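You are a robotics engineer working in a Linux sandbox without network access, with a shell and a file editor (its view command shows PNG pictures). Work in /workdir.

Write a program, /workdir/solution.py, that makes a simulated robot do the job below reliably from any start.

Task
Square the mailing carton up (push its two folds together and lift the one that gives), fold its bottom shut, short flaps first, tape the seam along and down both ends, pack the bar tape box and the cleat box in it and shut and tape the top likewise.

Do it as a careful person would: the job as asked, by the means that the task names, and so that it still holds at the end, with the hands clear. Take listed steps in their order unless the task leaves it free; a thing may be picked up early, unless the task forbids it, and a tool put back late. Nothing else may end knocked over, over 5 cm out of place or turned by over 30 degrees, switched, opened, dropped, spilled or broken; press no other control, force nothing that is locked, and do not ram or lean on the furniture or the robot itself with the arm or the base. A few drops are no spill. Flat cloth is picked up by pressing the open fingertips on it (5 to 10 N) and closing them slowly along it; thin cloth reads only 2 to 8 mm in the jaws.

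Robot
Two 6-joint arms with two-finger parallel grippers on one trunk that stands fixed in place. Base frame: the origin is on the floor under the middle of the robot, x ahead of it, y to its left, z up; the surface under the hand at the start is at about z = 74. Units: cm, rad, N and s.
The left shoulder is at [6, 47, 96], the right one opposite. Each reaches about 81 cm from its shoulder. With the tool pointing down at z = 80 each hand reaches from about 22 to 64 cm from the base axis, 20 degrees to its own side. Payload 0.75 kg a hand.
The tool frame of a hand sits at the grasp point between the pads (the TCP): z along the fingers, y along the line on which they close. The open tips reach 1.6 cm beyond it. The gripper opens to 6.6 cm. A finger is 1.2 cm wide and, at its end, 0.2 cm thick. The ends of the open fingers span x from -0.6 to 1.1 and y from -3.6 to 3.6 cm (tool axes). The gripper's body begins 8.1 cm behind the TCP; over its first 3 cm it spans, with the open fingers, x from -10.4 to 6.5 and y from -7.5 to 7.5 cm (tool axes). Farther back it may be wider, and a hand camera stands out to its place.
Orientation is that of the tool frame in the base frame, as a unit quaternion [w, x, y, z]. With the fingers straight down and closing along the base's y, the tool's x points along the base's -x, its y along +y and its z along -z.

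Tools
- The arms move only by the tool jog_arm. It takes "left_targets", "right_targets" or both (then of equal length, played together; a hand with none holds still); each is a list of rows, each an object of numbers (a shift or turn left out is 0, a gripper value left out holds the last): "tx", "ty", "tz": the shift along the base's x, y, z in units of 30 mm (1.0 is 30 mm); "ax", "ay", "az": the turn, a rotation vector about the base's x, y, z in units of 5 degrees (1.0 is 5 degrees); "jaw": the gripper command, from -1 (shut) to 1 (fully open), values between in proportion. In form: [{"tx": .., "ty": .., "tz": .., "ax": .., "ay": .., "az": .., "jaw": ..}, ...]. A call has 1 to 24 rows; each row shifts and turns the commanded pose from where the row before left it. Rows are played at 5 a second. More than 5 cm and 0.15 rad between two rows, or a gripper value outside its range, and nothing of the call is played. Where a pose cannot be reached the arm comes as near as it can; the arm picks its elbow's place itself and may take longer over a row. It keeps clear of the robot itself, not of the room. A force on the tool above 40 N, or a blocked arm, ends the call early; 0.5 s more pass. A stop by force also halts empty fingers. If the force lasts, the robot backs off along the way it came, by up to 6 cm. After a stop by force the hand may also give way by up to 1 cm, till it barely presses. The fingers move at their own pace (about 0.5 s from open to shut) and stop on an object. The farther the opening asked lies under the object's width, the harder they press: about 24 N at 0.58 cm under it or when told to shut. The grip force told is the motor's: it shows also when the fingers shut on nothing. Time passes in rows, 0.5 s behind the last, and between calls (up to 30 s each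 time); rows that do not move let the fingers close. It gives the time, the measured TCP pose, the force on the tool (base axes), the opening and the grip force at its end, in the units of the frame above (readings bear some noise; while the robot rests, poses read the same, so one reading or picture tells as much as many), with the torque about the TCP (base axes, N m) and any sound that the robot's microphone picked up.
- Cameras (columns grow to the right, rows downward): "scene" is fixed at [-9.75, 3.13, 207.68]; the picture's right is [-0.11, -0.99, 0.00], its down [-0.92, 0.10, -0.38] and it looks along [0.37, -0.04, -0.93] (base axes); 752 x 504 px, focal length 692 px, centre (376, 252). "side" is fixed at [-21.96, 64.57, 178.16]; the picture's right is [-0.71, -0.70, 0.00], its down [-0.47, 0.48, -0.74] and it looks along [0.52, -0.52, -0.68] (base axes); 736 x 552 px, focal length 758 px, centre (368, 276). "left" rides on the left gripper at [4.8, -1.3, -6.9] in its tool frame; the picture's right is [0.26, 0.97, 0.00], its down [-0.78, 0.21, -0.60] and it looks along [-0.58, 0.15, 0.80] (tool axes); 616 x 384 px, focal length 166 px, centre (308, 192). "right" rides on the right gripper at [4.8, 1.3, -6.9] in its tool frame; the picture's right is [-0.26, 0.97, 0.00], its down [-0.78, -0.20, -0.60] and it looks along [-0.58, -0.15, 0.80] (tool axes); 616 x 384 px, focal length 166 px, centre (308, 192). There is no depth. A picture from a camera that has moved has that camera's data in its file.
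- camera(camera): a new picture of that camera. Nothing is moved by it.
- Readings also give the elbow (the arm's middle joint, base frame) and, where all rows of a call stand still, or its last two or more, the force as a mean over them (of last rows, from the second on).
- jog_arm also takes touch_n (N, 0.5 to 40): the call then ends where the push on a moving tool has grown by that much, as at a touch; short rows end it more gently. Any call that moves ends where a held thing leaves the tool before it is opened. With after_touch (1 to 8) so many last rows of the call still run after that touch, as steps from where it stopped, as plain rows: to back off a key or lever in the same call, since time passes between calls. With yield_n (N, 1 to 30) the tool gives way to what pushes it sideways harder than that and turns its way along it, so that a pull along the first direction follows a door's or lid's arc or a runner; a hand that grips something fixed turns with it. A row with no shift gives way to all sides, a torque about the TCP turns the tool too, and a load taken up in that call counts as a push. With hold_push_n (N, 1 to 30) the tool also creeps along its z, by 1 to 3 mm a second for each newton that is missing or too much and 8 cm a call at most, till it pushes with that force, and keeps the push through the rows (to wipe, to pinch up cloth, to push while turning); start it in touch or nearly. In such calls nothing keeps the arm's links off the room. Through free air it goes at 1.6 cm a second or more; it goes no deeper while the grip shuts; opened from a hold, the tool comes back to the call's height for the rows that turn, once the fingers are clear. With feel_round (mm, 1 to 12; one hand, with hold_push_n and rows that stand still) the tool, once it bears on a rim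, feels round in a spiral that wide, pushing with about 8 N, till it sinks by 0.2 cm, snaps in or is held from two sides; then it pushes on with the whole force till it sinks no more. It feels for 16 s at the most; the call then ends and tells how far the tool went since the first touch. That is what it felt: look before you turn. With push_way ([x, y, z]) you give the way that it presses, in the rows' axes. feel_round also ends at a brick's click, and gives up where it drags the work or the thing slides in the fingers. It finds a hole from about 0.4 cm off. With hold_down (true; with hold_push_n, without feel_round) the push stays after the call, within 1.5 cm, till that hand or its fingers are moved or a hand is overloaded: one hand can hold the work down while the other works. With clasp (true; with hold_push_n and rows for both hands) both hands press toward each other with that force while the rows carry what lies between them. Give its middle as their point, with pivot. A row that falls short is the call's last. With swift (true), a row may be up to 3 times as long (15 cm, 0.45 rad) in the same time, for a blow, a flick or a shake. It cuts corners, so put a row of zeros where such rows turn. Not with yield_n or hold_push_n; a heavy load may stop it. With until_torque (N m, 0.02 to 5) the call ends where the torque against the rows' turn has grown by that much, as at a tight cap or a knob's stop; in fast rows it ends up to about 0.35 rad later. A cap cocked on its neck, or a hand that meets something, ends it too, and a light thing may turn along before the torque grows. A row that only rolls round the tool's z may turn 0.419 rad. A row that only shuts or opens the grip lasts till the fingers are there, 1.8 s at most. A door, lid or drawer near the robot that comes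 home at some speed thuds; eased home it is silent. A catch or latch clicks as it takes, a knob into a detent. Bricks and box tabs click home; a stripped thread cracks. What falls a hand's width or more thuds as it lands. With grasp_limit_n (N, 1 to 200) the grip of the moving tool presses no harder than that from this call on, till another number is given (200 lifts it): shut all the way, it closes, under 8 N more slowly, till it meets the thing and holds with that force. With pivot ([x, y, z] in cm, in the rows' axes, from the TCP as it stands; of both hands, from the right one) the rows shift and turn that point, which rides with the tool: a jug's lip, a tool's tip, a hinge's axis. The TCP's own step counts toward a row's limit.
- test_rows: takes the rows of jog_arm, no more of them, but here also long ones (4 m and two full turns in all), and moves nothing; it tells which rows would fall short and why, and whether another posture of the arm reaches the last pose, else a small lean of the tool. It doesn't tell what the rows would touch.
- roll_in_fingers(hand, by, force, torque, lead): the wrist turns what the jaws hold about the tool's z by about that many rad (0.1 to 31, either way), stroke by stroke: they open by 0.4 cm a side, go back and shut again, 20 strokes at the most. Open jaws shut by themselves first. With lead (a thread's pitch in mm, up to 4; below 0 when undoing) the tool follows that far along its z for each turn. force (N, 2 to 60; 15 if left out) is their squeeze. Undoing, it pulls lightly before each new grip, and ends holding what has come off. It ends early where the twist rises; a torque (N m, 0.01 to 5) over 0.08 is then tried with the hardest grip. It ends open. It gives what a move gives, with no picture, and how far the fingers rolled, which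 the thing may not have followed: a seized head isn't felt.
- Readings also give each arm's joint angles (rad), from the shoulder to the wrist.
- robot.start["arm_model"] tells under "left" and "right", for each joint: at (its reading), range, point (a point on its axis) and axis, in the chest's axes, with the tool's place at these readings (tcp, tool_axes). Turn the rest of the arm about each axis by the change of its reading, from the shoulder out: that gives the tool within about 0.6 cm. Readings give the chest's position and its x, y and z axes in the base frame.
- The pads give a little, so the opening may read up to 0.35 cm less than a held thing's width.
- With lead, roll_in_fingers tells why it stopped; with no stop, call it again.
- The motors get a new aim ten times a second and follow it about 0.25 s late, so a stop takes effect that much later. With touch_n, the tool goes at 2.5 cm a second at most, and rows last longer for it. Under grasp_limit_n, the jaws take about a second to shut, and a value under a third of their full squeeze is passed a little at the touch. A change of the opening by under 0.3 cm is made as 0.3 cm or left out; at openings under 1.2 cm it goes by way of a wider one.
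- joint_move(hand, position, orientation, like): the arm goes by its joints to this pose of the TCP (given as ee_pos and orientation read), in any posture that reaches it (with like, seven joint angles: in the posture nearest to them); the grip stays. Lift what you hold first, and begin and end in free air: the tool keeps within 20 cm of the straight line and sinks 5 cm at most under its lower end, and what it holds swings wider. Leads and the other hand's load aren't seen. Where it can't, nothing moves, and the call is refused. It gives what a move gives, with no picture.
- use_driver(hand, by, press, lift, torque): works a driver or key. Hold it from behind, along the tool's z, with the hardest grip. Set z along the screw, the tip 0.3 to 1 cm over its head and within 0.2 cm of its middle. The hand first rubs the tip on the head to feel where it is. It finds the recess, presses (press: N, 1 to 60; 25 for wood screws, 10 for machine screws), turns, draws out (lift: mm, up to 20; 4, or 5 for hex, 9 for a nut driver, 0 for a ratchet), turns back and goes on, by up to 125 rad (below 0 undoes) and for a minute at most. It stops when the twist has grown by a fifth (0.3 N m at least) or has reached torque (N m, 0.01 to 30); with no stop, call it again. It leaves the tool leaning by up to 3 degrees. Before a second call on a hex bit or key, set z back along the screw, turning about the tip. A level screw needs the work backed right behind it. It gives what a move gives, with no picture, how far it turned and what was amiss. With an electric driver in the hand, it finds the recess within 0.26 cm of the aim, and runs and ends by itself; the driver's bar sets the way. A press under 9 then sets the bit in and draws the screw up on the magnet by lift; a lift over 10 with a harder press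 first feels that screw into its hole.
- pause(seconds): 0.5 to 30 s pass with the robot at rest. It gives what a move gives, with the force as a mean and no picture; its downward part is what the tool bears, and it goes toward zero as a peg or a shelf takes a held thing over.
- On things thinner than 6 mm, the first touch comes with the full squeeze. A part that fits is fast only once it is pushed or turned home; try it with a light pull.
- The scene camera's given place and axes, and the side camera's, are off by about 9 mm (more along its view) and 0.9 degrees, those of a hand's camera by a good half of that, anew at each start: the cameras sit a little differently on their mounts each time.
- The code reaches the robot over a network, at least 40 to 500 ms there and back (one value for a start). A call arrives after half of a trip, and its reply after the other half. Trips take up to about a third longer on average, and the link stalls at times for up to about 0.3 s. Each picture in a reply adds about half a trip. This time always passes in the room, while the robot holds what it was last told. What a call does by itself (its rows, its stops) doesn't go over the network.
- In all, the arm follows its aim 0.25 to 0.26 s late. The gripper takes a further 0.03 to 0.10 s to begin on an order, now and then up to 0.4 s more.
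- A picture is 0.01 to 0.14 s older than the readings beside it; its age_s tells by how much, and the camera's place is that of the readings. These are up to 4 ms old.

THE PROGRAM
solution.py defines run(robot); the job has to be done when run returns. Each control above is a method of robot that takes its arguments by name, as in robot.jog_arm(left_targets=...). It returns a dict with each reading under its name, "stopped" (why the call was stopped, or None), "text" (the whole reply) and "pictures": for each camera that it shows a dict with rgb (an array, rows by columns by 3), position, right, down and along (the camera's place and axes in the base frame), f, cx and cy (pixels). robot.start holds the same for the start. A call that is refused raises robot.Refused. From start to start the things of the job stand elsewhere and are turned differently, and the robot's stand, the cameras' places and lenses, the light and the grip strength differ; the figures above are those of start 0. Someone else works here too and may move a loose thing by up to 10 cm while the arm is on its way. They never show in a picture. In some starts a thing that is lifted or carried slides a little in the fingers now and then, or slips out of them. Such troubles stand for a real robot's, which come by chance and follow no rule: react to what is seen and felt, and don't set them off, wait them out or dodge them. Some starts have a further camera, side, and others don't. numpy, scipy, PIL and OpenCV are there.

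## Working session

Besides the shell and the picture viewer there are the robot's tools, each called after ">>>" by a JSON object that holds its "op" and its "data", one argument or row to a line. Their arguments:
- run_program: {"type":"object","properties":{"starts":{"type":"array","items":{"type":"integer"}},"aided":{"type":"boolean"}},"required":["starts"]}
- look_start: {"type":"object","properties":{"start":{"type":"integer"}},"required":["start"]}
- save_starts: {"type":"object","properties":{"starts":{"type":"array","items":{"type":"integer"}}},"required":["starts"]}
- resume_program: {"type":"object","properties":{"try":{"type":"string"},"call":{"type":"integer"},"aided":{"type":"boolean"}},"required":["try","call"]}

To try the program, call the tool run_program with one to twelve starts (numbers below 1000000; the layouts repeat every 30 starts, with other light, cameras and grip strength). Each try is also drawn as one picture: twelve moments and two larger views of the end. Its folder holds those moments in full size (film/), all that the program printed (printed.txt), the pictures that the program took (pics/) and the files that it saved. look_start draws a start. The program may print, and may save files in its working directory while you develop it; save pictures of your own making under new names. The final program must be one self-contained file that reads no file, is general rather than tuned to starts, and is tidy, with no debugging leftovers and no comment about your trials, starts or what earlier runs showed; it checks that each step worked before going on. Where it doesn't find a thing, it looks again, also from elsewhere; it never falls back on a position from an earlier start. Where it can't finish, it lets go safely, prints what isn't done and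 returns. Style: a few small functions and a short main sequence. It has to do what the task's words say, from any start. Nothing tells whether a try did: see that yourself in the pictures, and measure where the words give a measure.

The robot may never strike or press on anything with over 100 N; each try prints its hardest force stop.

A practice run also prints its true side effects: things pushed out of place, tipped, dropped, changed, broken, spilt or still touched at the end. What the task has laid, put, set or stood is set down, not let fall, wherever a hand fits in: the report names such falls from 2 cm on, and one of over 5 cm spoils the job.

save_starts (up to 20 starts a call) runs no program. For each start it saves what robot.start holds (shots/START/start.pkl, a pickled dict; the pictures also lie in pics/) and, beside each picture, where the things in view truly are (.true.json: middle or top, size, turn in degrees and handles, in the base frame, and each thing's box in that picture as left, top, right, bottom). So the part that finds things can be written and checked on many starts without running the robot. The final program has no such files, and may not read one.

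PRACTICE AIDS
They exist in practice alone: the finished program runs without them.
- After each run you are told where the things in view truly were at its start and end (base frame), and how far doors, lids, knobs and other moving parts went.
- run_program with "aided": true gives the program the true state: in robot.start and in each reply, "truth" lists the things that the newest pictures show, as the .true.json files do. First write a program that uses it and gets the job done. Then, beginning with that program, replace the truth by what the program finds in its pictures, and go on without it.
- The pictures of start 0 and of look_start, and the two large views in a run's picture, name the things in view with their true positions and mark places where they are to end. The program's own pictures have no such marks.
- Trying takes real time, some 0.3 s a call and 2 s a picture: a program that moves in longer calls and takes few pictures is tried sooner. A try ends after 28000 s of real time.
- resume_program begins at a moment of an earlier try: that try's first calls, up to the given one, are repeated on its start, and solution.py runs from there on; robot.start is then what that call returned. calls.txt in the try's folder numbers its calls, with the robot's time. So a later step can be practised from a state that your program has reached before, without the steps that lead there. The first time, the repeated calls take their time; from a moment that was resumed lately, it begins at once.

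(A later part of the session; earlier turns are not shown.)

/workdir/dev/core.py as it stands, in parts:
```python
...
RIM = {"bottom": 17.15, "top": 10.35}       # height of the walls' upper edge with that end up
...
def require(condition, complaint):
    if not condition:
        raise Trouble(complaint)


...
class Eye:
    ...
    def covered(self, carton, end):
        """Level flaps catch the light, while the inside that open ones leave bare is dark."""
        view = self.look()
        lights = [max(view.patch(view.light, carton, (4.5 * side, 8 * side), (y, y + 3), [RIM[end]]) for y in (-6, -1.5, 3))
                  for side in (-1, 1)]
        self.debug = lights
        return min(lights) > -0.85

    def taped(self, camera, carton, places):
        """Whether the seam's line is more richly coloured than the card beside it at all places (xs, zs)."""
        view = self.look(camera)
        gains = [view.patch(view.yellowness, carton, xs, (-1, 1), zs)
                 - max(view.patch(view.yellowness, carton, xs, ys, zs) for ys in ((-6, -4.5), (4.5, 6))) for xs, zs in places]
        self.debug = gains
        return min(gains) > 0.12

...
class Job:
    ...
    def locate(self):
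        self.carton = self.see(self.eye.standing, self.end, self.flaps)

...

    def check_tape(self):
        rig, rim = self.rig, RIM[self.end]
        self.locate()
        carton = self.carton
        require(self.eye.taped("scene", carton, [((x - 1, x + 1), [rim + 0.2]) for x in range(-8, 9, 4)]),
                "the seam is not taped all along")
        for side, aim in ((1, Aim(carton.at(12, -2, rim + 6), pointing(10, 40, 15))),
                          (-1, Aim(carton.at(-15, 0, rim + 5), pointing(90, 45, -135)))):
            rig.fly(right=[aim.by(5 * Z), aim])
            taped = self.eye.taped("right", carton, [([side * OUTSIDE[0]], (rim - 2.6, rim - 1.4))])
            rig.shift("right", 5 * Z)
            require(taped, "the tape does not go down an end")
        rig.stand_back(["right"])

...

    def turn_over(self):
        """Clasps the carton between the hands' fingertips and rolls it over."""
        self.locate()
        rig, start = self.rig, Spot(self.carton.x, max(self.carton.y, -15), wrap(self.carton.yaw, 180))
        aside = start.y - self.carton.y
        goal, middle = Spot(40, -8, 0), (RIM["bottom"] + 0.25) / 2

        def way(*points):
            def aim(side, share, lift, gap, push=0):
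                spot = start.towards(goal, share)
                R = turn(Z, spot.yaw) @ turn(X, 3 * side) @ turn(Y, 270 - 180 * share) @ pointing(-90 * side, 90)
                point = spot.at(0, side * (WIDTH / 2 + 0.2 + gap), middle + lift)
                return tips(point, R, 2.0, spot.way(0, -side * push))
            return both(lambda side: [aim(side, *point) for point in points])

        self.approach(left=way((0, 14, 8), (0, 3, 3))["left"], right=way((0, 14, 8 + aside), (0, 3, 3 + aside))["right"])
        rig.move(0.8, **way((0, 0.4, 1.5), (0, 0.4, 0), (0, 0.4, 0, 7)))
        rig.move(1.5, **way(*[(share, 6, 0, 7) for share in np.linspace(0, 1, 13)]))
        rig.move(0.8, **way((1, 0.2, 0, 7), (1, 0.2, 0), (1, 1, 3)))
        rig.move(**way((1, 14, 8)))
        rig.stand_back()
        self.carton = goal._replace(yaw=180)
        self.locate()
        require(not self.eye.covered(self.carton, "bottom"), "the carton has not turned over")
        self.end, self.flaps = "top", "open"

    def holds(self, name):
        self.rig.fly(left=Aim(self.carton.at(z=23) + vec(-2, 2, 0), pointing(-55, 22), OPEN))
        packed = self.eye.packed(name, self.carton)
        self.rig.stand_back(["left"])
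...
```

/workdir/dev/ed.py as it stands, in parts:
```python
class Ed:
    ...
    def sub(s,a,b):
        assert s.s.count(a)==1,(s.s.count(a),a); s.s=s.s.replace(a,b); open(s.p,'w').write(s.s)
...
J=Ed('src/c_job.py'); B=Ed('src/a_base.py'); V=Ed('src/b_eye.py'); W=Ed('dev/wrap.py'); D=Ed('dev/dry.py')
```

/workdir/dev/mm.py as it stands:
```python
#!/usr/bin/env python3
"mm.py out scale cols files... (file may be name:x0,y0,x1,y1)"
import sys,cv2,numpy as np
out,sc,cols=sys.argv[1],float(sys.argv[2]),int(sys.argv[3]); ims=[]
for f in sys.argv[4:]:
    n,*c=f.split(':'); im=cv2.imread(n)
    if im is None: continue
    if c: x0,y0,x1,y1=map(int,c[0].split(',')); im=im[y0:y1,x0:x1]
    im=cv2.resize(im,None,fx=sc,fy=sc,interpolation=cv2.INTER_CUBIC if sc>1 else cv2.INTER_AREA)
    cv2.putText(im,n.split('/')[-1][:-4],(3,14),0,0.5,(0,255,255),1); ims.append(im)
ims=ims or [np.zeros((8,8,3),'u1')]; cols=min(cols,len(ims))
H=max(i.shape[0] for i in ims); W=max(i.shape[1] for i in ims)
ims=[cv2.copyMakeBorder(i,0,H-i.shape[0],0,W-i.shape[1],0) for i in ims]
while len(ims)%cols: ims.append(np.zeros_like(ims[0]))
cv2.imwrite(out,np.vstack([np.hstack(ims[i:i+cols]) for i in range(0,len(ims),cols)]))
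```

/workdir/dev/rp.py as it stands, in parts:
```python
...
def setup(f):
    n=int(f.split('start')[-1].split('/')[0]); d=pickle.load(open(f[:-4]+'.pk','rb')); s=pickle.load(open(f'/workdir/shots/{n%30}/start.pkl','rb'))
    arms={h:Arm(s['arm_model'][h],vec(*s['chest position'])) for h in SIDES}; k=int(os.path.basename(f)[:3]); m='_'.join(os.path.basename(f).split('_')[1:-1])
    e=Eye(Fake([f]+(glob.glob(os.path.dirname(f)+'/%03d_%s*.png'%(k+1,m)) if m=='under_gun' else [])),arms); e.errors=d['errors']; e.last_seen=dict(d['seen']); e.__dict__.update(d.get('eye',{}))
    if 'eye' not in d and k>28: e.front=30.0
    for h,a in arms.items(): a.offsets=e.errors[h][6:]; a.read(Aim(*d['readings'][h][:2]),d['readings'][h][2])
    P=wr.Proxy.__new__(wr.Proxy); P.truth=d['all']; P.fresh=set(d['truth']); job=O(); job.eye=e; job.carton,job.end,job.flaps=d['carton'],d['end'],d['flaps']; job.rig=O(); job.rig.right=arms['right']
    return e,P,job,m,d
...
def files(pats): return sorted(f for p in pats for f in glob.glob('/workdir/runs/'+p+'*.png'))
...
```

View /workdir/m.png

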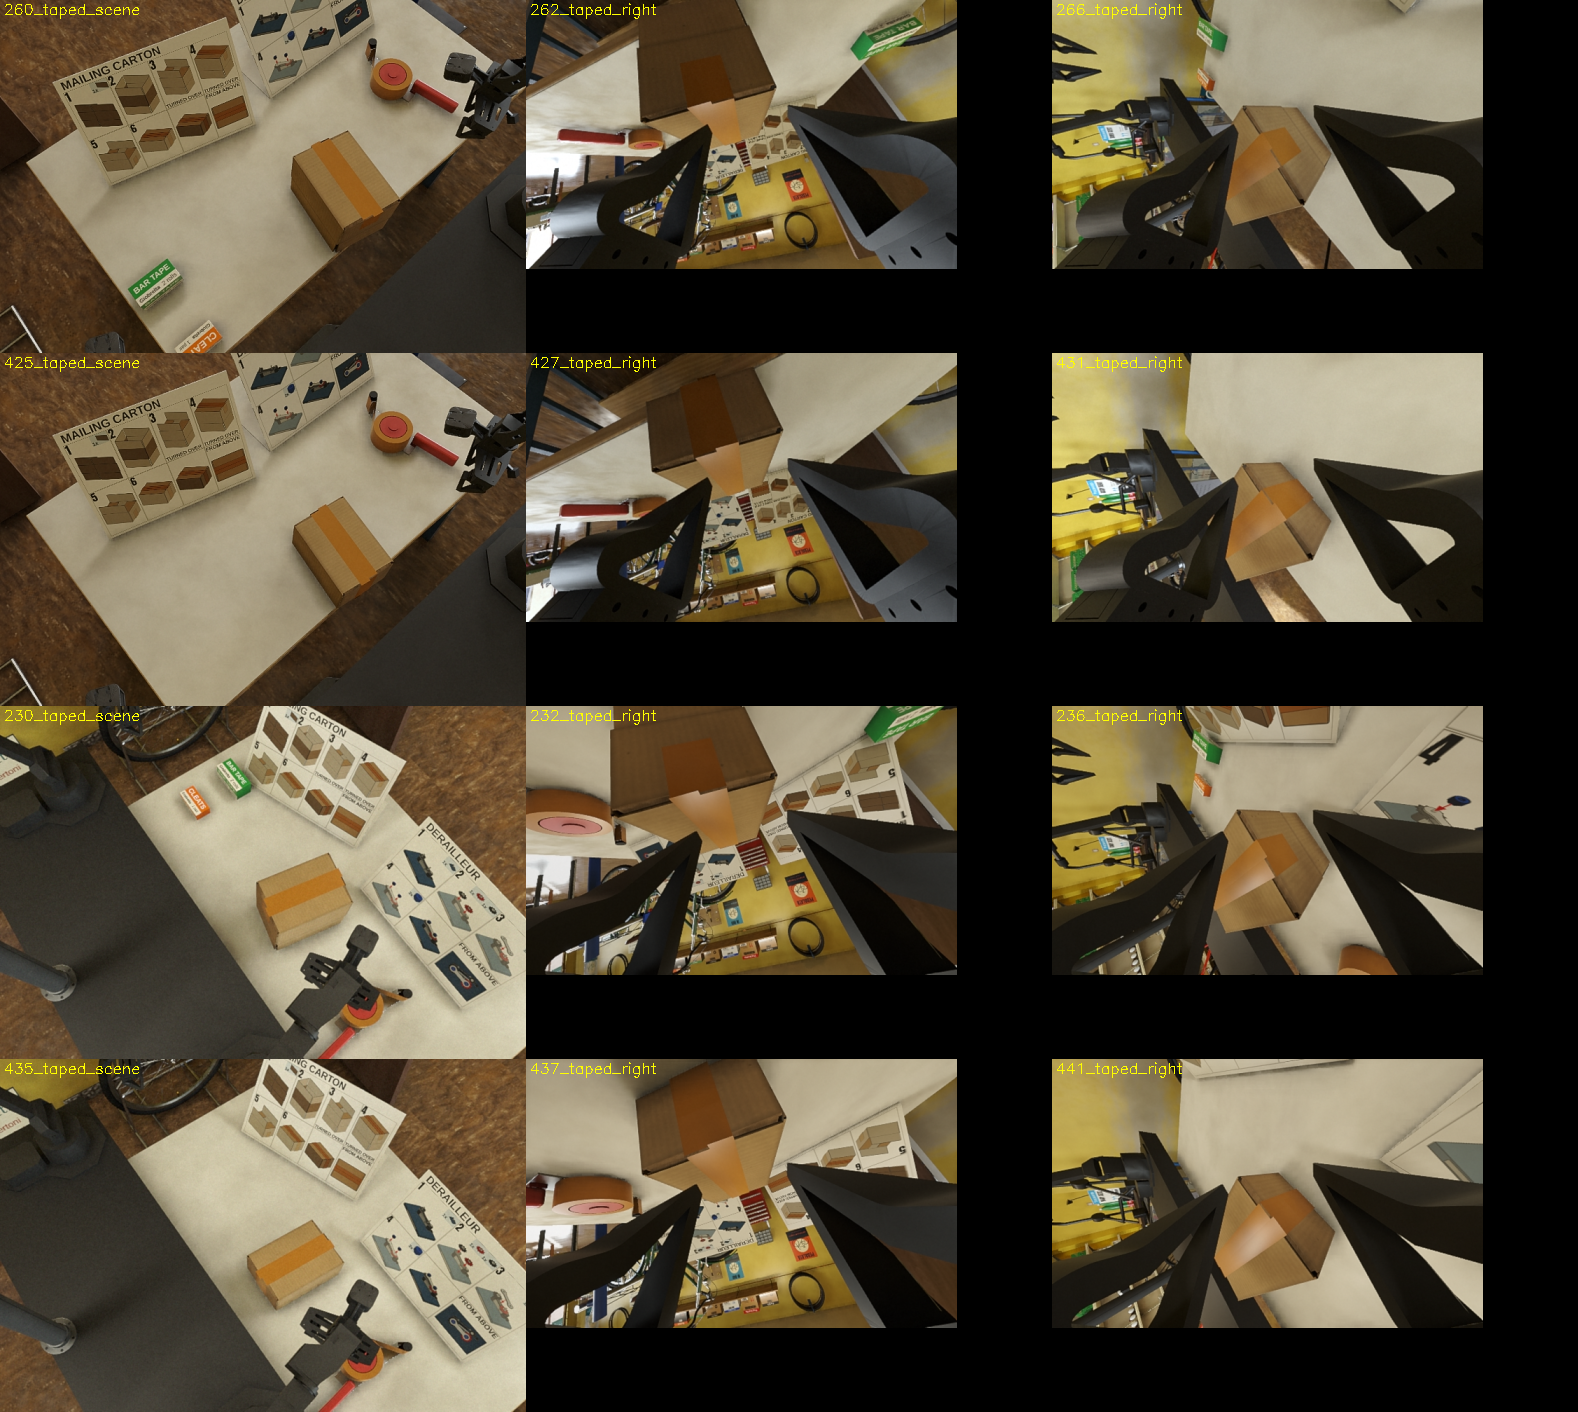

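```bash
cd /workdir && grep -H ' covered ' runs/*/log.txt | awk '{print $1,$2,$4,$5}' | sed 's/runs\///; s/\/log.txt://' | tail -50; python3 dev/mm.py m.png 0.8 2 runs/108_start51/252_covered_scene.png runs/108_start51/251_covered_scene.png runs/108_start51/146_covered_scene.png runs/108_start13/282_covered_scene.png 2>&1 | tail -1; ls runs/108_start51/*covered*png
```

```text
105_start20 166 True -0.26,-0.34
106_start20 295 False -1.17,-0.50
106_start20 374 True -0.25,-0.31
107_start13 185 True -0.31,-0.37
107_start21 177 True -0.25,-0.29
108_start13 172 True -0.29,-0.33
108_start13 282 False -1.16,-0.67
108_start13 339 True -0.24,-0.30
108_start51 146 True -0.27,-0.29
108_start51 252 True -0.85,-0.69
108_start51 272 True -0.18,-0.20
108_start51 292 False -0.87,-0.69
108_start51 349 True -0.26,-0.29
[ WARN:0@0.019] global loadsave.cpp:275 findDecoder imread_('runs/108_start51/251_covered_scene.png'): can't open/read file: check file path/integrity
runs/108_start51/146_covered_scene.png
runs/108_start51/252_covered_scene.png
runs/108_start51/272_covered_scene.png
runs/108_start51/292_covered_scene.png
runs/108_start51/349_covered_scene.png
```

```bash
cd /workdir && python3 dev/mm.py m.png 0.8 2 runs/108_start51/252_covered_scene.png runs/106_start20/295_covered_scene.png runs/108_start51/146_covered_scene.png runs/108_start13/282_covered_scene.png; cat dev/ed.py
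```

```text
class Ed:
    def __init__(s,p): s.p='/workdir/'+p; s.s=open(s.p).read()
    def sub(s,a,b):
        assert s.s.count(a)==1,(s.s.count(a),a); s.s=s.s.replace(a,b); open(s.p,'w').write(s.s)
    def block(s,a,b,new):
        assert s.s.count(a)==1,(s.s.count(a),a); i=s.s.index(a); j=s.s.index(b,i+1) if b else len(s.s); s.s=s.s[:i]+new+s.s[j:]; open(s.p,'w').write(s.s)
J=Ed('src/c_job.py'); B=Ed('src/a_base.py'); V=Ed('src/b_eye.py'); W=Ed('dev/wrap.py'); D=Ed('dev/dry.py')
```

View /workdir/m.png

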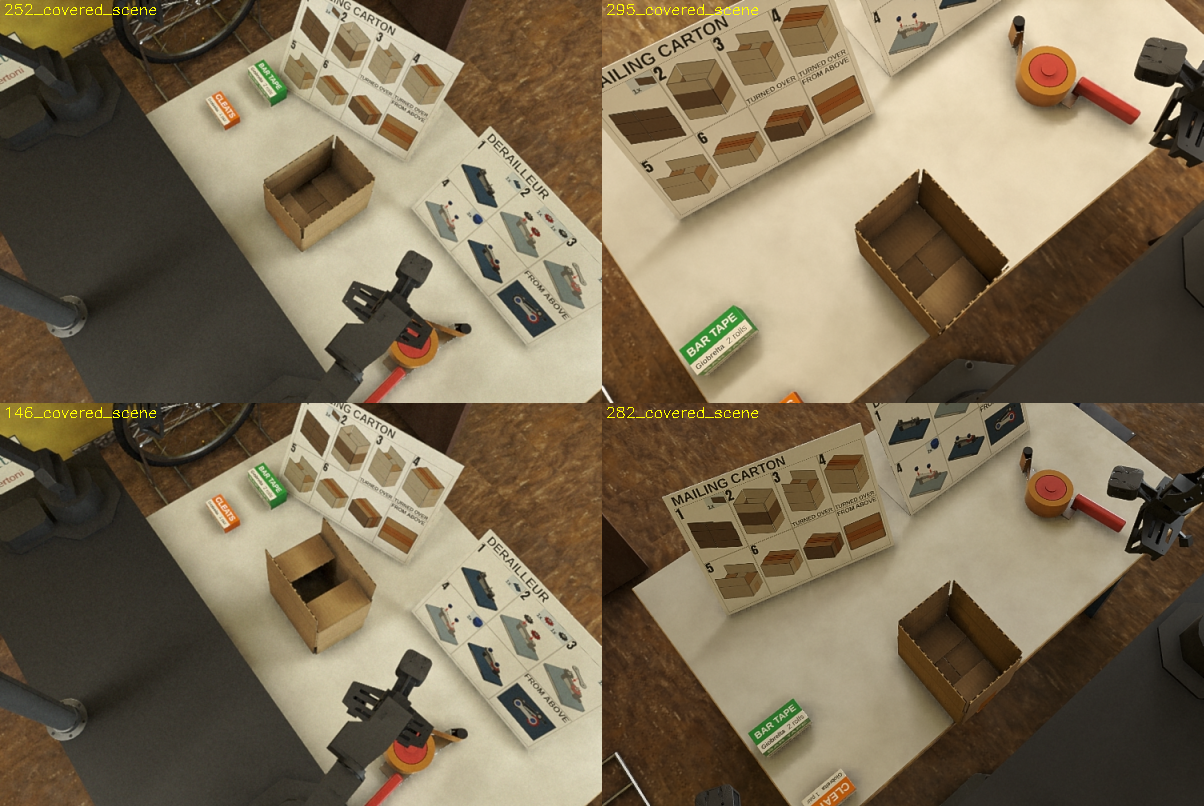

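```bash
cd /workdir && cat dev/rp.py && PYTHONPATH=dev python3 - <<'E'
from ed import *
J.sub('''    def check_tape(self):
        rig, rim = self.rig, RIM[self.end]
        self.locate()
        carton = self.carton
        require(self.eye.taped("scene", carton, [((x - 1, x + 1), [rim + 0.2]) for x in range(-8, 9, 4)]),
                "the seam is not taped all along")
''','''    def tape_on_top(self):
        self.locate()
        return self.eye.taped("scene", self.carton, [((x - 1, x + 1), [RIM[self.end] + 0.2]) for x in range(-8, 9, 4)])

    def check_tape(self):
        require(self.tape_on_top(), "the seam is not taped all along")
        rig, rim, carton = self.rig, RIM[self.end], self.carton
''')
J.sub('''    def turn_over(self):
        """Clasps the carton between the hands' fingertips and rolls it over."""
        self.locate()
''','''    def roll_over(self):
        """Clasps the carton between the hands' fingertips and rolls it over."""
''')
J.sub('''        self.carton = goal._replace(yaw=180)
        self.locate()
        require(not self.eye.covered(self.carton, "bottom"), "the carton has not turned over")
        self.end, self.flaps = "top", "open"
''','''        self.carton = goal._replace(yaw=180)

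    def turn_over(self):
        if self.tape_on_top():
            self.roll_over()
            require(not self.tape_on_top(), "the carton has not turned over")
        self.end, self.flaps = "top", "open"
''')
E
dev/build
```

```text
"replay of saved Eye calls: rp.py [-v] glob... (prints the result and the error; -v draws m.png)"
import sys,os,glob,pickle,cv2,time; sys.path.insert(0,'/workdir/dev'); os.system('/workdir/dev/build')
import numpy as np,core,wrap as wr
from core import *
class Fake:
    Refused=Exception
    def __init__(s,fs): s.fs=list(fs)
    def camera(s,camera):
        f=s.fs.pop(0) if len(s.fs)>1 else s.fs[0]; d=pickle.load(open(f[:-4]+'.pk','rb')); return {'pictures':{camera:dict(d['cam'],rgb=cv2.imread(f)[...,::-1].copy())}}
class O: pass
def setup(f):
    n=int(f.split('start')[-1].split('/')[0]); d=pickle.load(open(f[:-4]+'.pk','rb')); s=pickle.load(open(f'/workdir/shots/{n%30}/start.pkl','rb'))
    arms={h:Arm(s['arm_model'][h],vec(*s['chest position'])) for h in SIDES}; k=int(os.path.basename(f)[:3]); m='_'.join(os.path.basename(f).split('_')[1:-1])
    e=Eye(Fake([f]+(glob.glob(os.path.dirname(f)+'/%03d_%s*.png'%(k+1,m)) if m=='under_gun' else [])),arms); e.errors=d['errors']; e.last_seen=dict(d['seen']); e.__dict__.update(d.get('eye',{}))
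    if 'eye' not in d and k>28: e.front=30.0
    for h,a in arms.items(): a.offsets=e.errors[h][6:]; a.read(Aim(*d['readings'][h][:2]),d['readings'][h][2])
    P=wr.Proxy.__new__(wr.Proxy); P.truth=d['all']; P.fresh=set(d['truth']); job=O(); job.eye=e; job.carton,job.end,job.flaps=d['carton'],d['end'],d['flaps']; job.rig=O(); job.rig.right=arms['right']
    return e,P,job,m,d
def overlay(v,shape,size=330,text='',pad=40,im=None):
    rgb=v.rgb.astype(np.uint8) if im is None else im
    P=np.clip(np.vstack([v.project(c) for _,c in shape]),0,rgb.shape[1::-1]); lo,hi=P.min(0)-pad,P.max(0)+pad; c=(lo+hi)/2; k=size/max(hi-lo); M=np.array([[k,0,size/2-k*c[0]],[0,k,size/2-k*c[1]]])
    im=cv2.warpAffine(rgb,M,(size,size),flags=cv2.INTER_CUBIC)
    for _,q in shape: cv2.polylines(im,[cv2.convexHull(np.rint(8*(np.clip(v.project(q),-999,1999)@M[:,:2].T+M[:,2])).astype(np.int32))],True,(0,0,255),1,cv2.LINE_AA,3)
    cv2.putText(im,text,(2,12),0,.42,(255,0,255),1); return im
def grid(ims,cols=4,out='/workdir/m.png'):
    ims=ims+[ims[0]*0]*(-len(ims)%cols); cv2.imwrite(out,np.vstack([np.hstack(ims[i:i+cols]) for i in range(0,len(ims),cols)])[...,::-1])
def replay(f):
    e,P,job,m,d=setup(f); v=None
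    try: v=getattr(e,m)(*d['args'])
    except Trouble as t: print(t)
    return e,m,v,wr.report(P,job,m,d['args'],v)
def files(pats): return sorted(f for p in pats for f in glob.glob('/workdir/runs/'+p+'*.png'))
if __name__=='__main__':
    ims=[]
    for f in files([a for a in sys.argv[1:] if a[0]!='-']):
        m='_'.join(os.path.basename(f).split('_')[1:-1])
        if not hasattr(Eye,m) or (m=='under_gun' and 'right' in f): continue
        t=time.time(); e,m,v,text=replay(f); tag=f.split('/')[-2][:3]+'/'+os.path.basename(f)[:-4]; print(tag,text,'%.1fs'%(time.time()-t))
        if '-v' in sys.argv and isinstance(getattr(e,'debug',None),tuple) and isinstance(e.debug[0],View): ims.append(overlay(*e.debug[:2],text=tag))
    if ims: grid(ims)
```

```bash
cd /workdir && cat > dev/t9.py <<'E'
import rp,numpy as np
from rp import *
for f in files(['108_start51/252','108_start51/272','108_start51/292','108_start13/282','106_start20/295']):
    e,P,job,m,d=setup(f); c=d['args'][0]
    print(f[-40:],e.taped('scene',c,[((x-1,x+1),[RIM['bottom']+.2]) for x in range(-8,9,4)]),np.round(e.debug,2))
E
python3 dev/t9.py; dev/prep tries=3
```

```text
r/runs/106_start20/295_covered_scene.png False [-0.24 -0.25 -0.28 -0.29 -0.4 ]
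r/runs/108_start13/282_covered_scene.png False [-0.32 -0.49 -0.45 -0.44 -0.41]
r/runs/108_start51/252_covered_scene.png False [-0.01 -0.02 -0.03  0.01 -0.03]
r/runs/108_start51/272_covered_scene.png True [0.6  0.62 0.65 0.65 0.63]
r/runs/108_start51/292_covered_scene.png False [-0.01 -0.01 -0.02 -0.01 -0.03]
```

>>> {"op": "run_program", "data": {
  "starts": [9,1,2],
  "aided": true
}}

```text
start 9: the program ran to its end; ended at 1035 s after 446 calls; force stops 0; side effects: none; picture: runs/109_start9/film.png
truly, at the start (base frame, cm): mailing carton middle [43.7, -9.6, 74.2], turned -48.0 degrees; bar tape box middle [52.0, 12.0, 76.5], turned -90.0 degrees; mailing carton inside top [40.4, -12.6, 81.3], turned -48.0 degrees; cleat box middle [41.8, 11.4, 75.5], turned -82.0 degrees; mailing carton left bottom flap middle [35.6, -13.0, 74.8], turned to 0.0 degrees (shut 90.0, open 0.0); mailing carton front bottom flap middle [37.3, -15.5, 74.2], turned to 0.0 degrees (shut 90.0, open 0.0); mailing carton left wall middle [41.7, -7.4, 74.8], turned to 2.0 degrees (shut 90.0, open 0.0); mailing carton back bottom flap middle [46.7, -25.8, 75.1], turned to 0.0 degrees (shut 90.0, open 0.0); mailing carton back wall middle [53.1, -20.0, 75.1], turned to 178.0 degrees (shut 90.0, open 0.0); mailing carton left top flap middle [47.8, -1.9, 74.8], turned to 0.0 degrees (shut 90.0, open 0.0); mailing carton front top flap middle [50.1, -3.8, 74.2], turned to 0.0 degrees (shut 90.0, open 0.0); mailing carton back top flap middle [59.5, -14.2, 75.1], turned to 0.0 degrees (shut 90.0, open 0.0); red tape gun middle [46.1, -50.5, 76.9], turned 11.0 degrees
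truly, at the end (base frame, cm): mailing carton middle [38.1, -25.0, 79.2], turned 175.0 degrees; bar tape box middle [37.5, -16.9, 77.0], turned 86.0 degrees; cleat box middle [42.8, -16.2, 76.2], turned 84.0 degrees; mailing carton front top flap middle [38.4, -21.4, 84.3], turned to 90.3 degrees (shut 90.0, open 0.0); mailing carton right top flap middle [31.8, -17.1, 83.9], turned to 90.7 degrees (shut 90.0, open 0.0); mailing carton left top flap middle [45.0, -18.5, 83.9], turned to 90.2 degrees (shut 90.0, open 0.0); mailing carton back top flap middle [38.4, -14.2, 84.3], turned to 90.3 degrees (shut 90.0, open 0.0); mailing carton right wall middle [28.2, -16.9, 79.2], turned to 87.2 degrees (shut 90.0, open 0.0); red tape gun middle [45.9, -50.8, 76.9], turned 11.0 degrees; mailing carton front bottom flap middle [38.4, -21.4, 74.2], turned to 90.0 degrees (shut 90.0, open 0.0); mailing carton right bottom flap middle [31.8, -17.1, 74.5], turned to 89.7 degrees (shut 90.0, open 0.0); mailing carton left wall middle [48.5, -18.7, 79.2], turned to 87.2 degrees (shut 90.0, open 0.0); mailing carton left bottom flap middle [45.0, -18.5, 74.5], turned to 89.7 degrees (shut 90.0, open 0.0); mailing carton back wall middle [38.7, -10.6, 79.2], turned to 92.8 degrees (shut 90.0, open 0.0); mailing carton back bottom flap middle [38.4, -14.2, 74.2], turned to 90.0 degrees (shut 90.0, open 0.0)
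truly, parts that move: mailing carton left bottom flap turns from 90 (shut) to 0 (open) degrees: 0 at the start, 0 to 154.4 on the way, 89.7 at the end; mailing carton front bottom flap turns from 90 (shut) to 0 (open) degrees: 0 at the start, -1.8 to 90.4 on the way, 90 at the end; mailing carton left wall turns from 90 (shut) to 0 (open) degrees: 2 at the start, 2 to 135 on the way, 87.2 at the end; mailing carton back bottom flap turns from 90 (shut) to 0 (open) degrees: 0 at the start, -2.8 to 90.4 on the way, 90 at the end; mailing carton back wall turns from 90 (shut) to 0 (open) degrees: 178 at the start, 45 to 178 on the way, 92.8 at the end; mailing carton left top flap turns from 90 (shut) to 0 (open) degrees: 0 at the start, 0 to 149.5 on the way, 90.2 at the end; mailing carton front top flap turns from 90 (shut) to 0 (open) degrees: 0 at the start, -7 to 90.4 on the way, 90.3 at the end; mailing carton back top flap turns from 90 (shut) to 0 (open) degrees: 0 at the start, -1.3 to 90.4 on the way, 90.3 at the end

start 1: the program ran to its end; ended at 1729 s after 932 calls; force stops 0; side effects: none; picture: runs/109_start1/film.png
truly, at the start (base frame, cm): mailing carton middle [45.1, -15.7, 74.2], turned -55.0 degrees; bar tape box middle [57.0, 7.0, 76.5], turned -90.0 degrees; mailing carton inside top [41.4, -18.3, 81.3], turned -55.0 degrees; cleat box middle [42.5, 4.6, 75.5], turned -46.0 degrees; mailing carton back bottom flap middle [46.1, -32.2, 75.1], turned to 0.0 degrees (shut 90.0, open 0.0); mailing carton back wall middle [53.2, -27.2, 75.1], turned to 178.0 degrees (shut 90.0, open 0.0); mailing carton front bottom flap middle [38.0, -20.7, 74.2], turned to 0.0 degrees (shut 90.0, open 0.0); mailing carton left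 bottom flap middle [36.6, -18.0, 74.8], turned to 0.0 degrees (shut 90.0, open 0.0); mailing carton left wall middle [43.3, -13.3, 74.8], turned to 2.0 degrees (shut 90.0, open 0.0); mailing carton back top flap middle [60.2, -22.2, 75.1], turned to 0.0 degrees (shut 90.0, open 0.0); red tape gun middle [53.7, -53.2, 76.9], turned 15.0 degrees; mailing carton front top flap middle [52.1, -10.8, 74.2], turned to 0.0 degrees (shut 90.0, open 0.0); mailing carton left top flap middle [50.1, -8.5, 74.8], turned to 0.0 degrees (shut 90.0, open 0.0)
truly, at the end (base frame, cm): mailing carton middle [47.8, -2.3, 74.2], turned -98.0 degrees; bar tape box middle [51.7, 27.9, 76.5], turned -89.0 degrees; mailing carton inside top [43.3, -1.7, 81.4], turned -98.0 degrees; cleat box middle [35.1, 28.1, 75.5], turned -90.0 degrees; mailing carton right bottom flap middle [37.4, -17.9, 75.8], turned to 1.3 degrees (shut 90.0, open 0.0); mailing carton back bottom flap middle [37.4, -14.6, 77.8], turned to -1.3 degrees (shut 90.0, open 0.0); mailing carton right wall middle [45.5, -19.0, 75.8], turned to 13.1 degrees (shut 90.0, open 0.0); mailing carton back wall middle [46.0, -15.8, 77.7], turned to 166.9 degrees (shut 90.0, open 0.0); red tape gun middle [53.7, -53.2, 76.9], turned 15.0 degrees; mailing carton back top flap middle [54.5, -16.9, 77.7], turned to 0.0 degrees (shut 90.0, open 0.0)
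truly, parts that move: mailing carton back bottom flap turns from 90 (shut) to 0 (open) degrees: 0 at the start, -3.8 to 0 on the way, -1.3 at the end; mailing carton back wall turns from 90 (shut) to 0 (open) degrees: 178 at the start, 145.7 to 178 on the way, 166.9 at the end; mailing carton front bottom flap turns from 90 (shut) to 0 (open) degrees: 0 at the start, -1.3 to 0.1 on the way, -0 at the end; mailing carton left bottom flap turns from 90 (shut) to 0 (open) degrees: 0 at the start, 0 to 3.5 on the way, 0.9 at the end; mailing carton left wall turns from 90 (shut) to 0 (open) degrees: 2 at the start, 2 to 34.3 on the way, 13.1 at the end; mailing carton back top flap turns from 90 (shut) to 0 (open) degrees: 0 at the start, 0 to 0 on the way, 0 at the end; mailing carton front top flap turns from 90 (shut) to 0 (open) degrees: 0 at the start, 0 to 0.4 on the way, 0.4 at the end; mailing carton left top flap turns from 90 (shut) to 0 (open) degrees: 0 at the start, 0 to 0 on the way, 0 at the end

start 2: the program ran to its end; ended at 194 s after 82 calls; force stops 0; side effects: none; picture: runs/109_start2/film.png
truly, at the start (base frame, cm): mailing carton middle [48.8, -20.3, 74.2], turned -132.0 degrees; bar tape box middle [52.0, 12.0, 76.5], turned -90.0 degrees; mailing carton inside top [45.5, -17.3, 81.3], turned -132.0 degrees; cleat box middle [43.0, 13.3, 75.5], turned -97.0 degrees; mailing carton back bottom flap middle [33.1, -24.9, 75.1], turned to 0.0 degrees (shut 90.0, open 0.0); mailing carton back wall middle [39.5, -30.7, 75.1], turned to 178.0 degrees (shut 90.0, open 0.0); mailing carton right bottom flap middle [31.4, -27.4, 74.4], turned to -0.0 degrees (shut 90.0, open 0.0); mailing carton right wall middle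 [37.5, -32.9, 74.4], turned to 2.0 degrees (shut 90.0, open 0.0); mailing carton back top flap middle [45.9, -36.4, 75.1], turned to 0.0 degrees (shut 90.0, open 0.0); mailing carton right top flap middle [43.6, -38.4, 74.4], turned to -0.0 degrees (shut 90.0, open 0.0); mailing carton front bottom flap middle [42.4, -14.5, 74.2], turned to 0.0 degrees (shut 90.0, open 0.0); mailing carton left bottom flap middle [44.7, -12.5, 74.8], turned to 0.0 degrees (shut 90.0, open 0.0); mailing carton left wall middle [50.9, -18.0, 74.8], turned to 2.0 degrees (shut 90.0, open 0.0); mailing carton front top flap middle [55.3, -26.0, 74.2], turned to 0.0 degrees (shut 90.0, open 0.0); mailing carton left top flap middle [57.0, -23.5, 74.8], turned to 0.0 degrees (shut 90.0, open 0.0); red tape gun middle [47.3, -57.8, 76.9], turned 26.0 degrees
truly, at the end (base frame, cm): mailing carton middle [48.8, -20.3, 74.2], turned -132.0 degrees; bar tape box middle [52.0, 12.0, 76.5], turned -90.0 degrees; mailing carton inside top [45.5, -17.3, 81.3], turned -132.0 degrees; cleat box middle [44.2, 4.6, 75.5], turned -97.0 degrees; mailing carton right wall middle [37.5, -32.9, 74.4], turned to 2.0 degrees (shut 90.0, open 0.0); mailing carton back wall middle [39.5, -30.7, 75.1], turned to 178.0 degrees (shut 90.0, open 0.0); mailing carton right bottom flap middle [31.4, -27.4, 74.4], turned to -0.0 degrees (shut 90.0, open 0.0); mailing carton back bottom flap middle [33.1, -24.9, 75.1], turned to 0.0 degrees (shut 90.0, open 0.0); mailing carton right top flap middle [43.6, -38.4, 74.4], turned to -0.0 degrees (shut 90.0, open 0.0); mailing carton back top flap middle [45.9, -36.4, 75.1], turned to 0.0 degrees (shut 90.0, open 0.0); red tape gun middle [47.3, -57.8, 76.9], turned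 26.0 degrees; mailing carton front bottom flap middle [42.4, -14.5, 74.2], turned to 0.0 degrees (shut 90.0, open 0.0); mailing carton front top flap middle [55.3, -26.0, 74.2], turned to 0.0 degrees (shut 90.0, open 0.0); mailing carton left wall middle [50.9, -18.0, 74.8], turned to 2.0 degrees (shut 90.0, open 0.0); mailing carton left bottom flap middle [44.7, -12.5, 74.8], turned to 0.0 degrees (shut 90.0, open 0.0); mailing carton left top flap middle [57.0, -23.5, 74.8], turned to 0.0 degrees (shut 90.0, open 0.0)
truly, parts that move: mailing carton back bottom flap turns from 90 (shut) to 0 (open) degrees: 0 at the start, 0 to 0 on the way, 0 at the end; mailing carton back wall turns from 90 (shut) to 0 (open) degrees: 178 at the start, 178 to 178 on the way, 178 at the end; mailing carton right bottom flap turns from 90 (shut) to 0 (open) degrees: -0 at the start, -0 to -0 on the way, -0 at the end; mailing carton right wall turns from 90 (shut) to 0 (open) degrees: 2 at the start, 2 to 2 on the way, 2 at the end; mailing carton back top flap turns from 90 (shut) to 0 (open) degrees: 0 at the start, 0 to 0 on the way, 0 at the end; mailing carton right top flap turns from 90 (shut) to 0 (open) degrees: -0 at the start, -0 to -0 on the way, -0 at the end; mailing carton front bottom flap turns from 90 (shut) to 0 (open) degrees: 0 at the start, 0 to 0 on the way, 0 at the end; mailing carton left bottom flap turns from 90 (shut) to 0 (open) degrees: 0 at the start, 0 to 0 on the way, 0 at the end
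```

```bash
cd /workdir && dev/sum 109
```

```text
##### 109_start1
survey@0: | 2 flat q1.02 (49.2,-22.5,-55.2) e(0.1,-1.1,-0.2) | cal 0.83,0.84,0.96,0.77,0.80,0.78,0.76,0.83,0.85,0.70,0.77
clear@34:
square@61: | 62 ly q0.99 (45.5,-15.8,-54.9) a-6/2 fl(49.4,-21.5,-55.0) fl(38.5,-4.0,-52.7) fl(39.0,-4.1,-89.5) fl(46.5,-9.1,-90.0) | 114 ly q1.28 (47.5,-2.4,-93.4) a-0/13 fl(47.1,-9.4,-93.4) | 149 ly q1.32 (47.7,-2.6,-93.3) a-1/14 fl(47.3,-9.6,-93.4) | 185 ly q1.30 (48.0,-2.7,-93.2) a0/14 fl(47.6,-9.6,-93.3) | 222 ly q1.30 (48.3,-2.8,-93.2) a-6/14 fl(48.0,-9.8,-93.2) fl(46.3,-8.7,-93.8) | 264 ly q1.33 (47.6,-1.9,-95.7) a1/14 fl(46.9,-8.9,-95.6) | 301 ly q1.35 (47.9,-2.0,-95.6) a3/14 fl(47.2,-9.0,-95.6) | TROUBLE 336 [('square_up', 1006)] | square: the carton does not get square | 345 ly q1.34 (48.2,-2.1,-95.4) a-3/14 fl(47.6,-9.1,-95.2) | 381 ly q1.32 (48.6,-2.4,-95.5) a-3/14 fl(47.9,-9.4,-95.4) | 416 ly q1.32 (48.9,-2.6,-95.2) a2/14 fl(48.2,-9.6,-95.2) fl(46.6,-8.8,-94.2) | 457 ly q1.34 (47.8,-2.0,-96.1) a3/14 fl(47.1,-9.0,-96.0) | 492 ly q1.33 (48.2,-2.1,-95.8) a3/14 fl(47.5,-9.1,-95.7) | 528 ly q1.32 (48.4,-2.2,-95.4) a3/14 fl(47.8,-9.2,-95.5) | 564 ly q1.32 (48.7,-2.2,-95.4) a4/14 fl(48.1,-9.2,-95.3) fl(46.4,-8.9,-95.1) | TROUBLE 605 [('square_up', 1006)] | square: the carton does not get square | 614 ly q1.31 (47.6,-2.2,-96.5) a3/14 fl(46.8,-9.2,-96.5) | 651 ly q1.34 (48.0,-2.4,-96.6) a3/14 fl(47.2,-9.4,-96.7) | 688 ly q1.36 (48.3,-2.6,-96.8) a-2/14 fl(47.5,-9.5,-96.8) | 725 ly q1.33 (48.6,-2.5,-96.6) a4/14 fl(47.8,-9.5,-96.5) | 762 ly q1.33 (48.9,-2.7,-96.2) a4/15 fl(48.1,-9.6,-96.4) fl(46.4,-8.7,-96.1) | 803 ly q1.33 (47.7,-2.0,-97.7) a2/13 fl(46.8,-8.9,-97.7) fl(38.7,-3.8,-96.7) fl(46.6,-8.9,-96.4) | 849 ly q1.33 (48.1,-2.3,-98.4) a-0/13 fl(47.1,-9.2,-98.3) fl(38.9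,-3.8,-96.9) fl(46.6,-9.1,-97.5) fl(38.5,-4.1,-96.4) fl(46.6,-9.3,-97.9) fl(38.6,-3.8,-96.7) fl(46.6,-9.3,-97.0) fl(38.3,-4.2,-96.5) fl(46.6,-9.1,-96.2) | TROUBLE 924 [('square_up', 1006)] | square: the carton does not get square | GIVE UP | end 932 real 1599
##### 109_start2
survey@0: | 2 flat q1.09 (43.7,-23.8,-132.3) e(-0.4,1.7,-0.3) | cal 0.74,0.74,0.87,0.82,0.87,0.78,0.90,0.86,0.88,0.68,0.78 | 29 thing s tap q0.80 (48.8,-57.1,27.4) e(1.5,0.7,1.4) | 31 thing r tap q0.53 (49.0,-57.1,26.6) e(1.7,0.7,0.6)
clear@34: | 38 thing l cle q0.23 NONE true(43.8,7.4,-97.0) | 40 thing s cle q0.12 NONE true(44.2,4.6,-97.0) | 42 thing l cle q0.19 NONE true(44.2,4.6,-97.0) | 44 thing l cle q0.14 NONE true(44.2,4.6,-97.0) | TROUBLE 44 [('clear_table', 886), ('take_box', 865), ('reach_for', 807), ('seek', 801)] | clear: the cleat box is not to be seen | 55 thing l cle q0.17 NONE true(44.2,4.6,-97.0) | 57 thing l cle q0.20 NONE true(44.2,4.6,-97.0) | 59 thing l cle q0.14 NONE true(44.2,4.6,-97.0) | TROUBLE 59 [('clear_table', 886), ('take_box', 865), ('reach_for', 807), ('seek', 801)] | clear: the cleat box is not to be seen | 70 thing l cle q0.18 NONE true(44.2,4.6,-97.0) | 72 thing l cle q0.19 NONE true(44.2,4.6,-97.0) | 74 thing l cle q0.14 NONE true(44.2,4.6,-97.0) | TROUBLE 74 [('clear_table', 886), ('take_box', 865), ('reach_for', 807), ('seek', 801)] | clear: the cleat box is not to be seen | GIVE UP | end 82 real 186
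##### 109_start9
survey@0: | 2 flat q1.24 (49.6,-15.2,-48.2) e(1.3,-0.4,-0.2) | cal 0.85,0.89,0.94,0.79,0.72,0.84,0.83,0.89,0.91,0.74,0.74
clear@34:
square@61: | 62 ly q1.19 (44.0,-9.4,-47.6) a-1/2 fl(48.7,-14.6,-47.5) fl(38.5,-4.0,-47.2) fl(39.2,-4.3,-88.5) fl(44.9,-9.3,-89.3) | 113 ly q1.40 (46.0,-2.8,-92.9) a9/13 | 132 ly q1.63 (47.2,-3.8,-91.9) a90/88
stand@132: | 133 ly q1.63 (47.3,-3.8,-91.9) a90/88 w87 1,1,0,-0
short1@144: w87 1,1,0,-0 w89 90,90,-1,-1 cov-0.20,-0.25
tape1@155: w89 90,90,-1,-1 w87 90,90,-1,-1 w87 91,91,90,90 b28 b28 b28 w87 90,91,90,90 tp0.62 tp0.65 tp0.51
gun1@251:
over@252: w87 90,91,90,90 tp0.63 w87 ?,90,90,? | 265 taped False -0.34,-0.32,-0.33,-0.34,-0.31
cleat@265: w87 0,-0,0,1 w87 -0,0,-0,?
bar@293: w87 -0,0,-0,?
short2@311: w87 -0,0,-0,? | STOP 316 stopped in row 4 (left hand): the held thing left the tool; the commanded pose is now the measured o w87 88,91,-0,? cov-0.19,-0.21
tape2@322: w87 88,91,-0,? w87 88,90,-1,-0 w87 91,91,90,90 | STOP 349 stopped in row 11 (right hand): the held thing left the tool; the commanded pose is now the measured | TROUBLE 349 [('shut_and_tape', 1236), ('take_gun', 1127), ('move', 270), ('play', 286)] | tape2: stopped in row 11 (right hand): the held thing left the tool; the commanded pose is now the measured one w87 89,91,53,53 w87 92,91,90,90 b36 b37 b35 w87 90,91,90,90 tp0.64 tp0.61 tp0.49
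gun2@445: | end 446 real 1252
```

```bash
cd /workdir && python3 dev/rp.py -v '109_start1/114' '109_start1/149' '109_start2/038' '109_start2/040' '109_start2/042' '109_start2/044' '109_start2/033' '109_start2/036'; cat dev/t7.py; python3 dev/mm.py m2.png 1 2 runs/109_start1/114*.png runs/109_start2/040*.png
```

```text
109/114_lying_scene q1.28 (47.5,-2.4,-93.4) e(0.4,-0.1,-0.4) a-0/13 4.2s
109/149_lying_scene q1.32 (47.7,-2.6,-93.3) e(0.3,-0.2,-0.3) a-1/14 4.2s
109/033_thing_scene s cle q0.48 (43.4,13.9,-96.6) e(0.4,0.6,0.4) 4.2s
109/036_thing_left l cle q0.50 (43.4,14.2,-96.0) e(0.4,0.9,1.0) 1.5s
109/038_thing_left l cle q0.23 NONE true(43.8,7.4,-97.0) 1.6s
109/040_thing_scene s cle q0.12 NONE true(44.2,4.6,-97.0) 4.1s
109/042_thing_left l cle q0.19 NONE true(44.2,4.6,-97.0) 2.8s
109/044_thing_left l cle q0.14 NONE true(44.2,4.6,-97.0) 1.4s
from rp import *
g=lambda a:np.dstack([np.clip(128+127*a,0,255).astype(np.uint8)]*3)
f=files([sys.argv[1]])[0]; e,m,r,text=replay(f); _,P,job,m,d=setup(f); v=e.debug[0]; name=d['args'][1]; sh=at_spot(SHAPES[name],*wr.spot(P,name)); print(text,d['args'],v.agreement(sh),v.agreement(e.debug[1]))
grid([overlay(v,e.debug[1]),overlay(v,sh),overlay(v,sh,im=g(v.evidence[name])),overlay(v,sh,im=g(v.evidence['tape' if name==GUN else 'print']))])
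```

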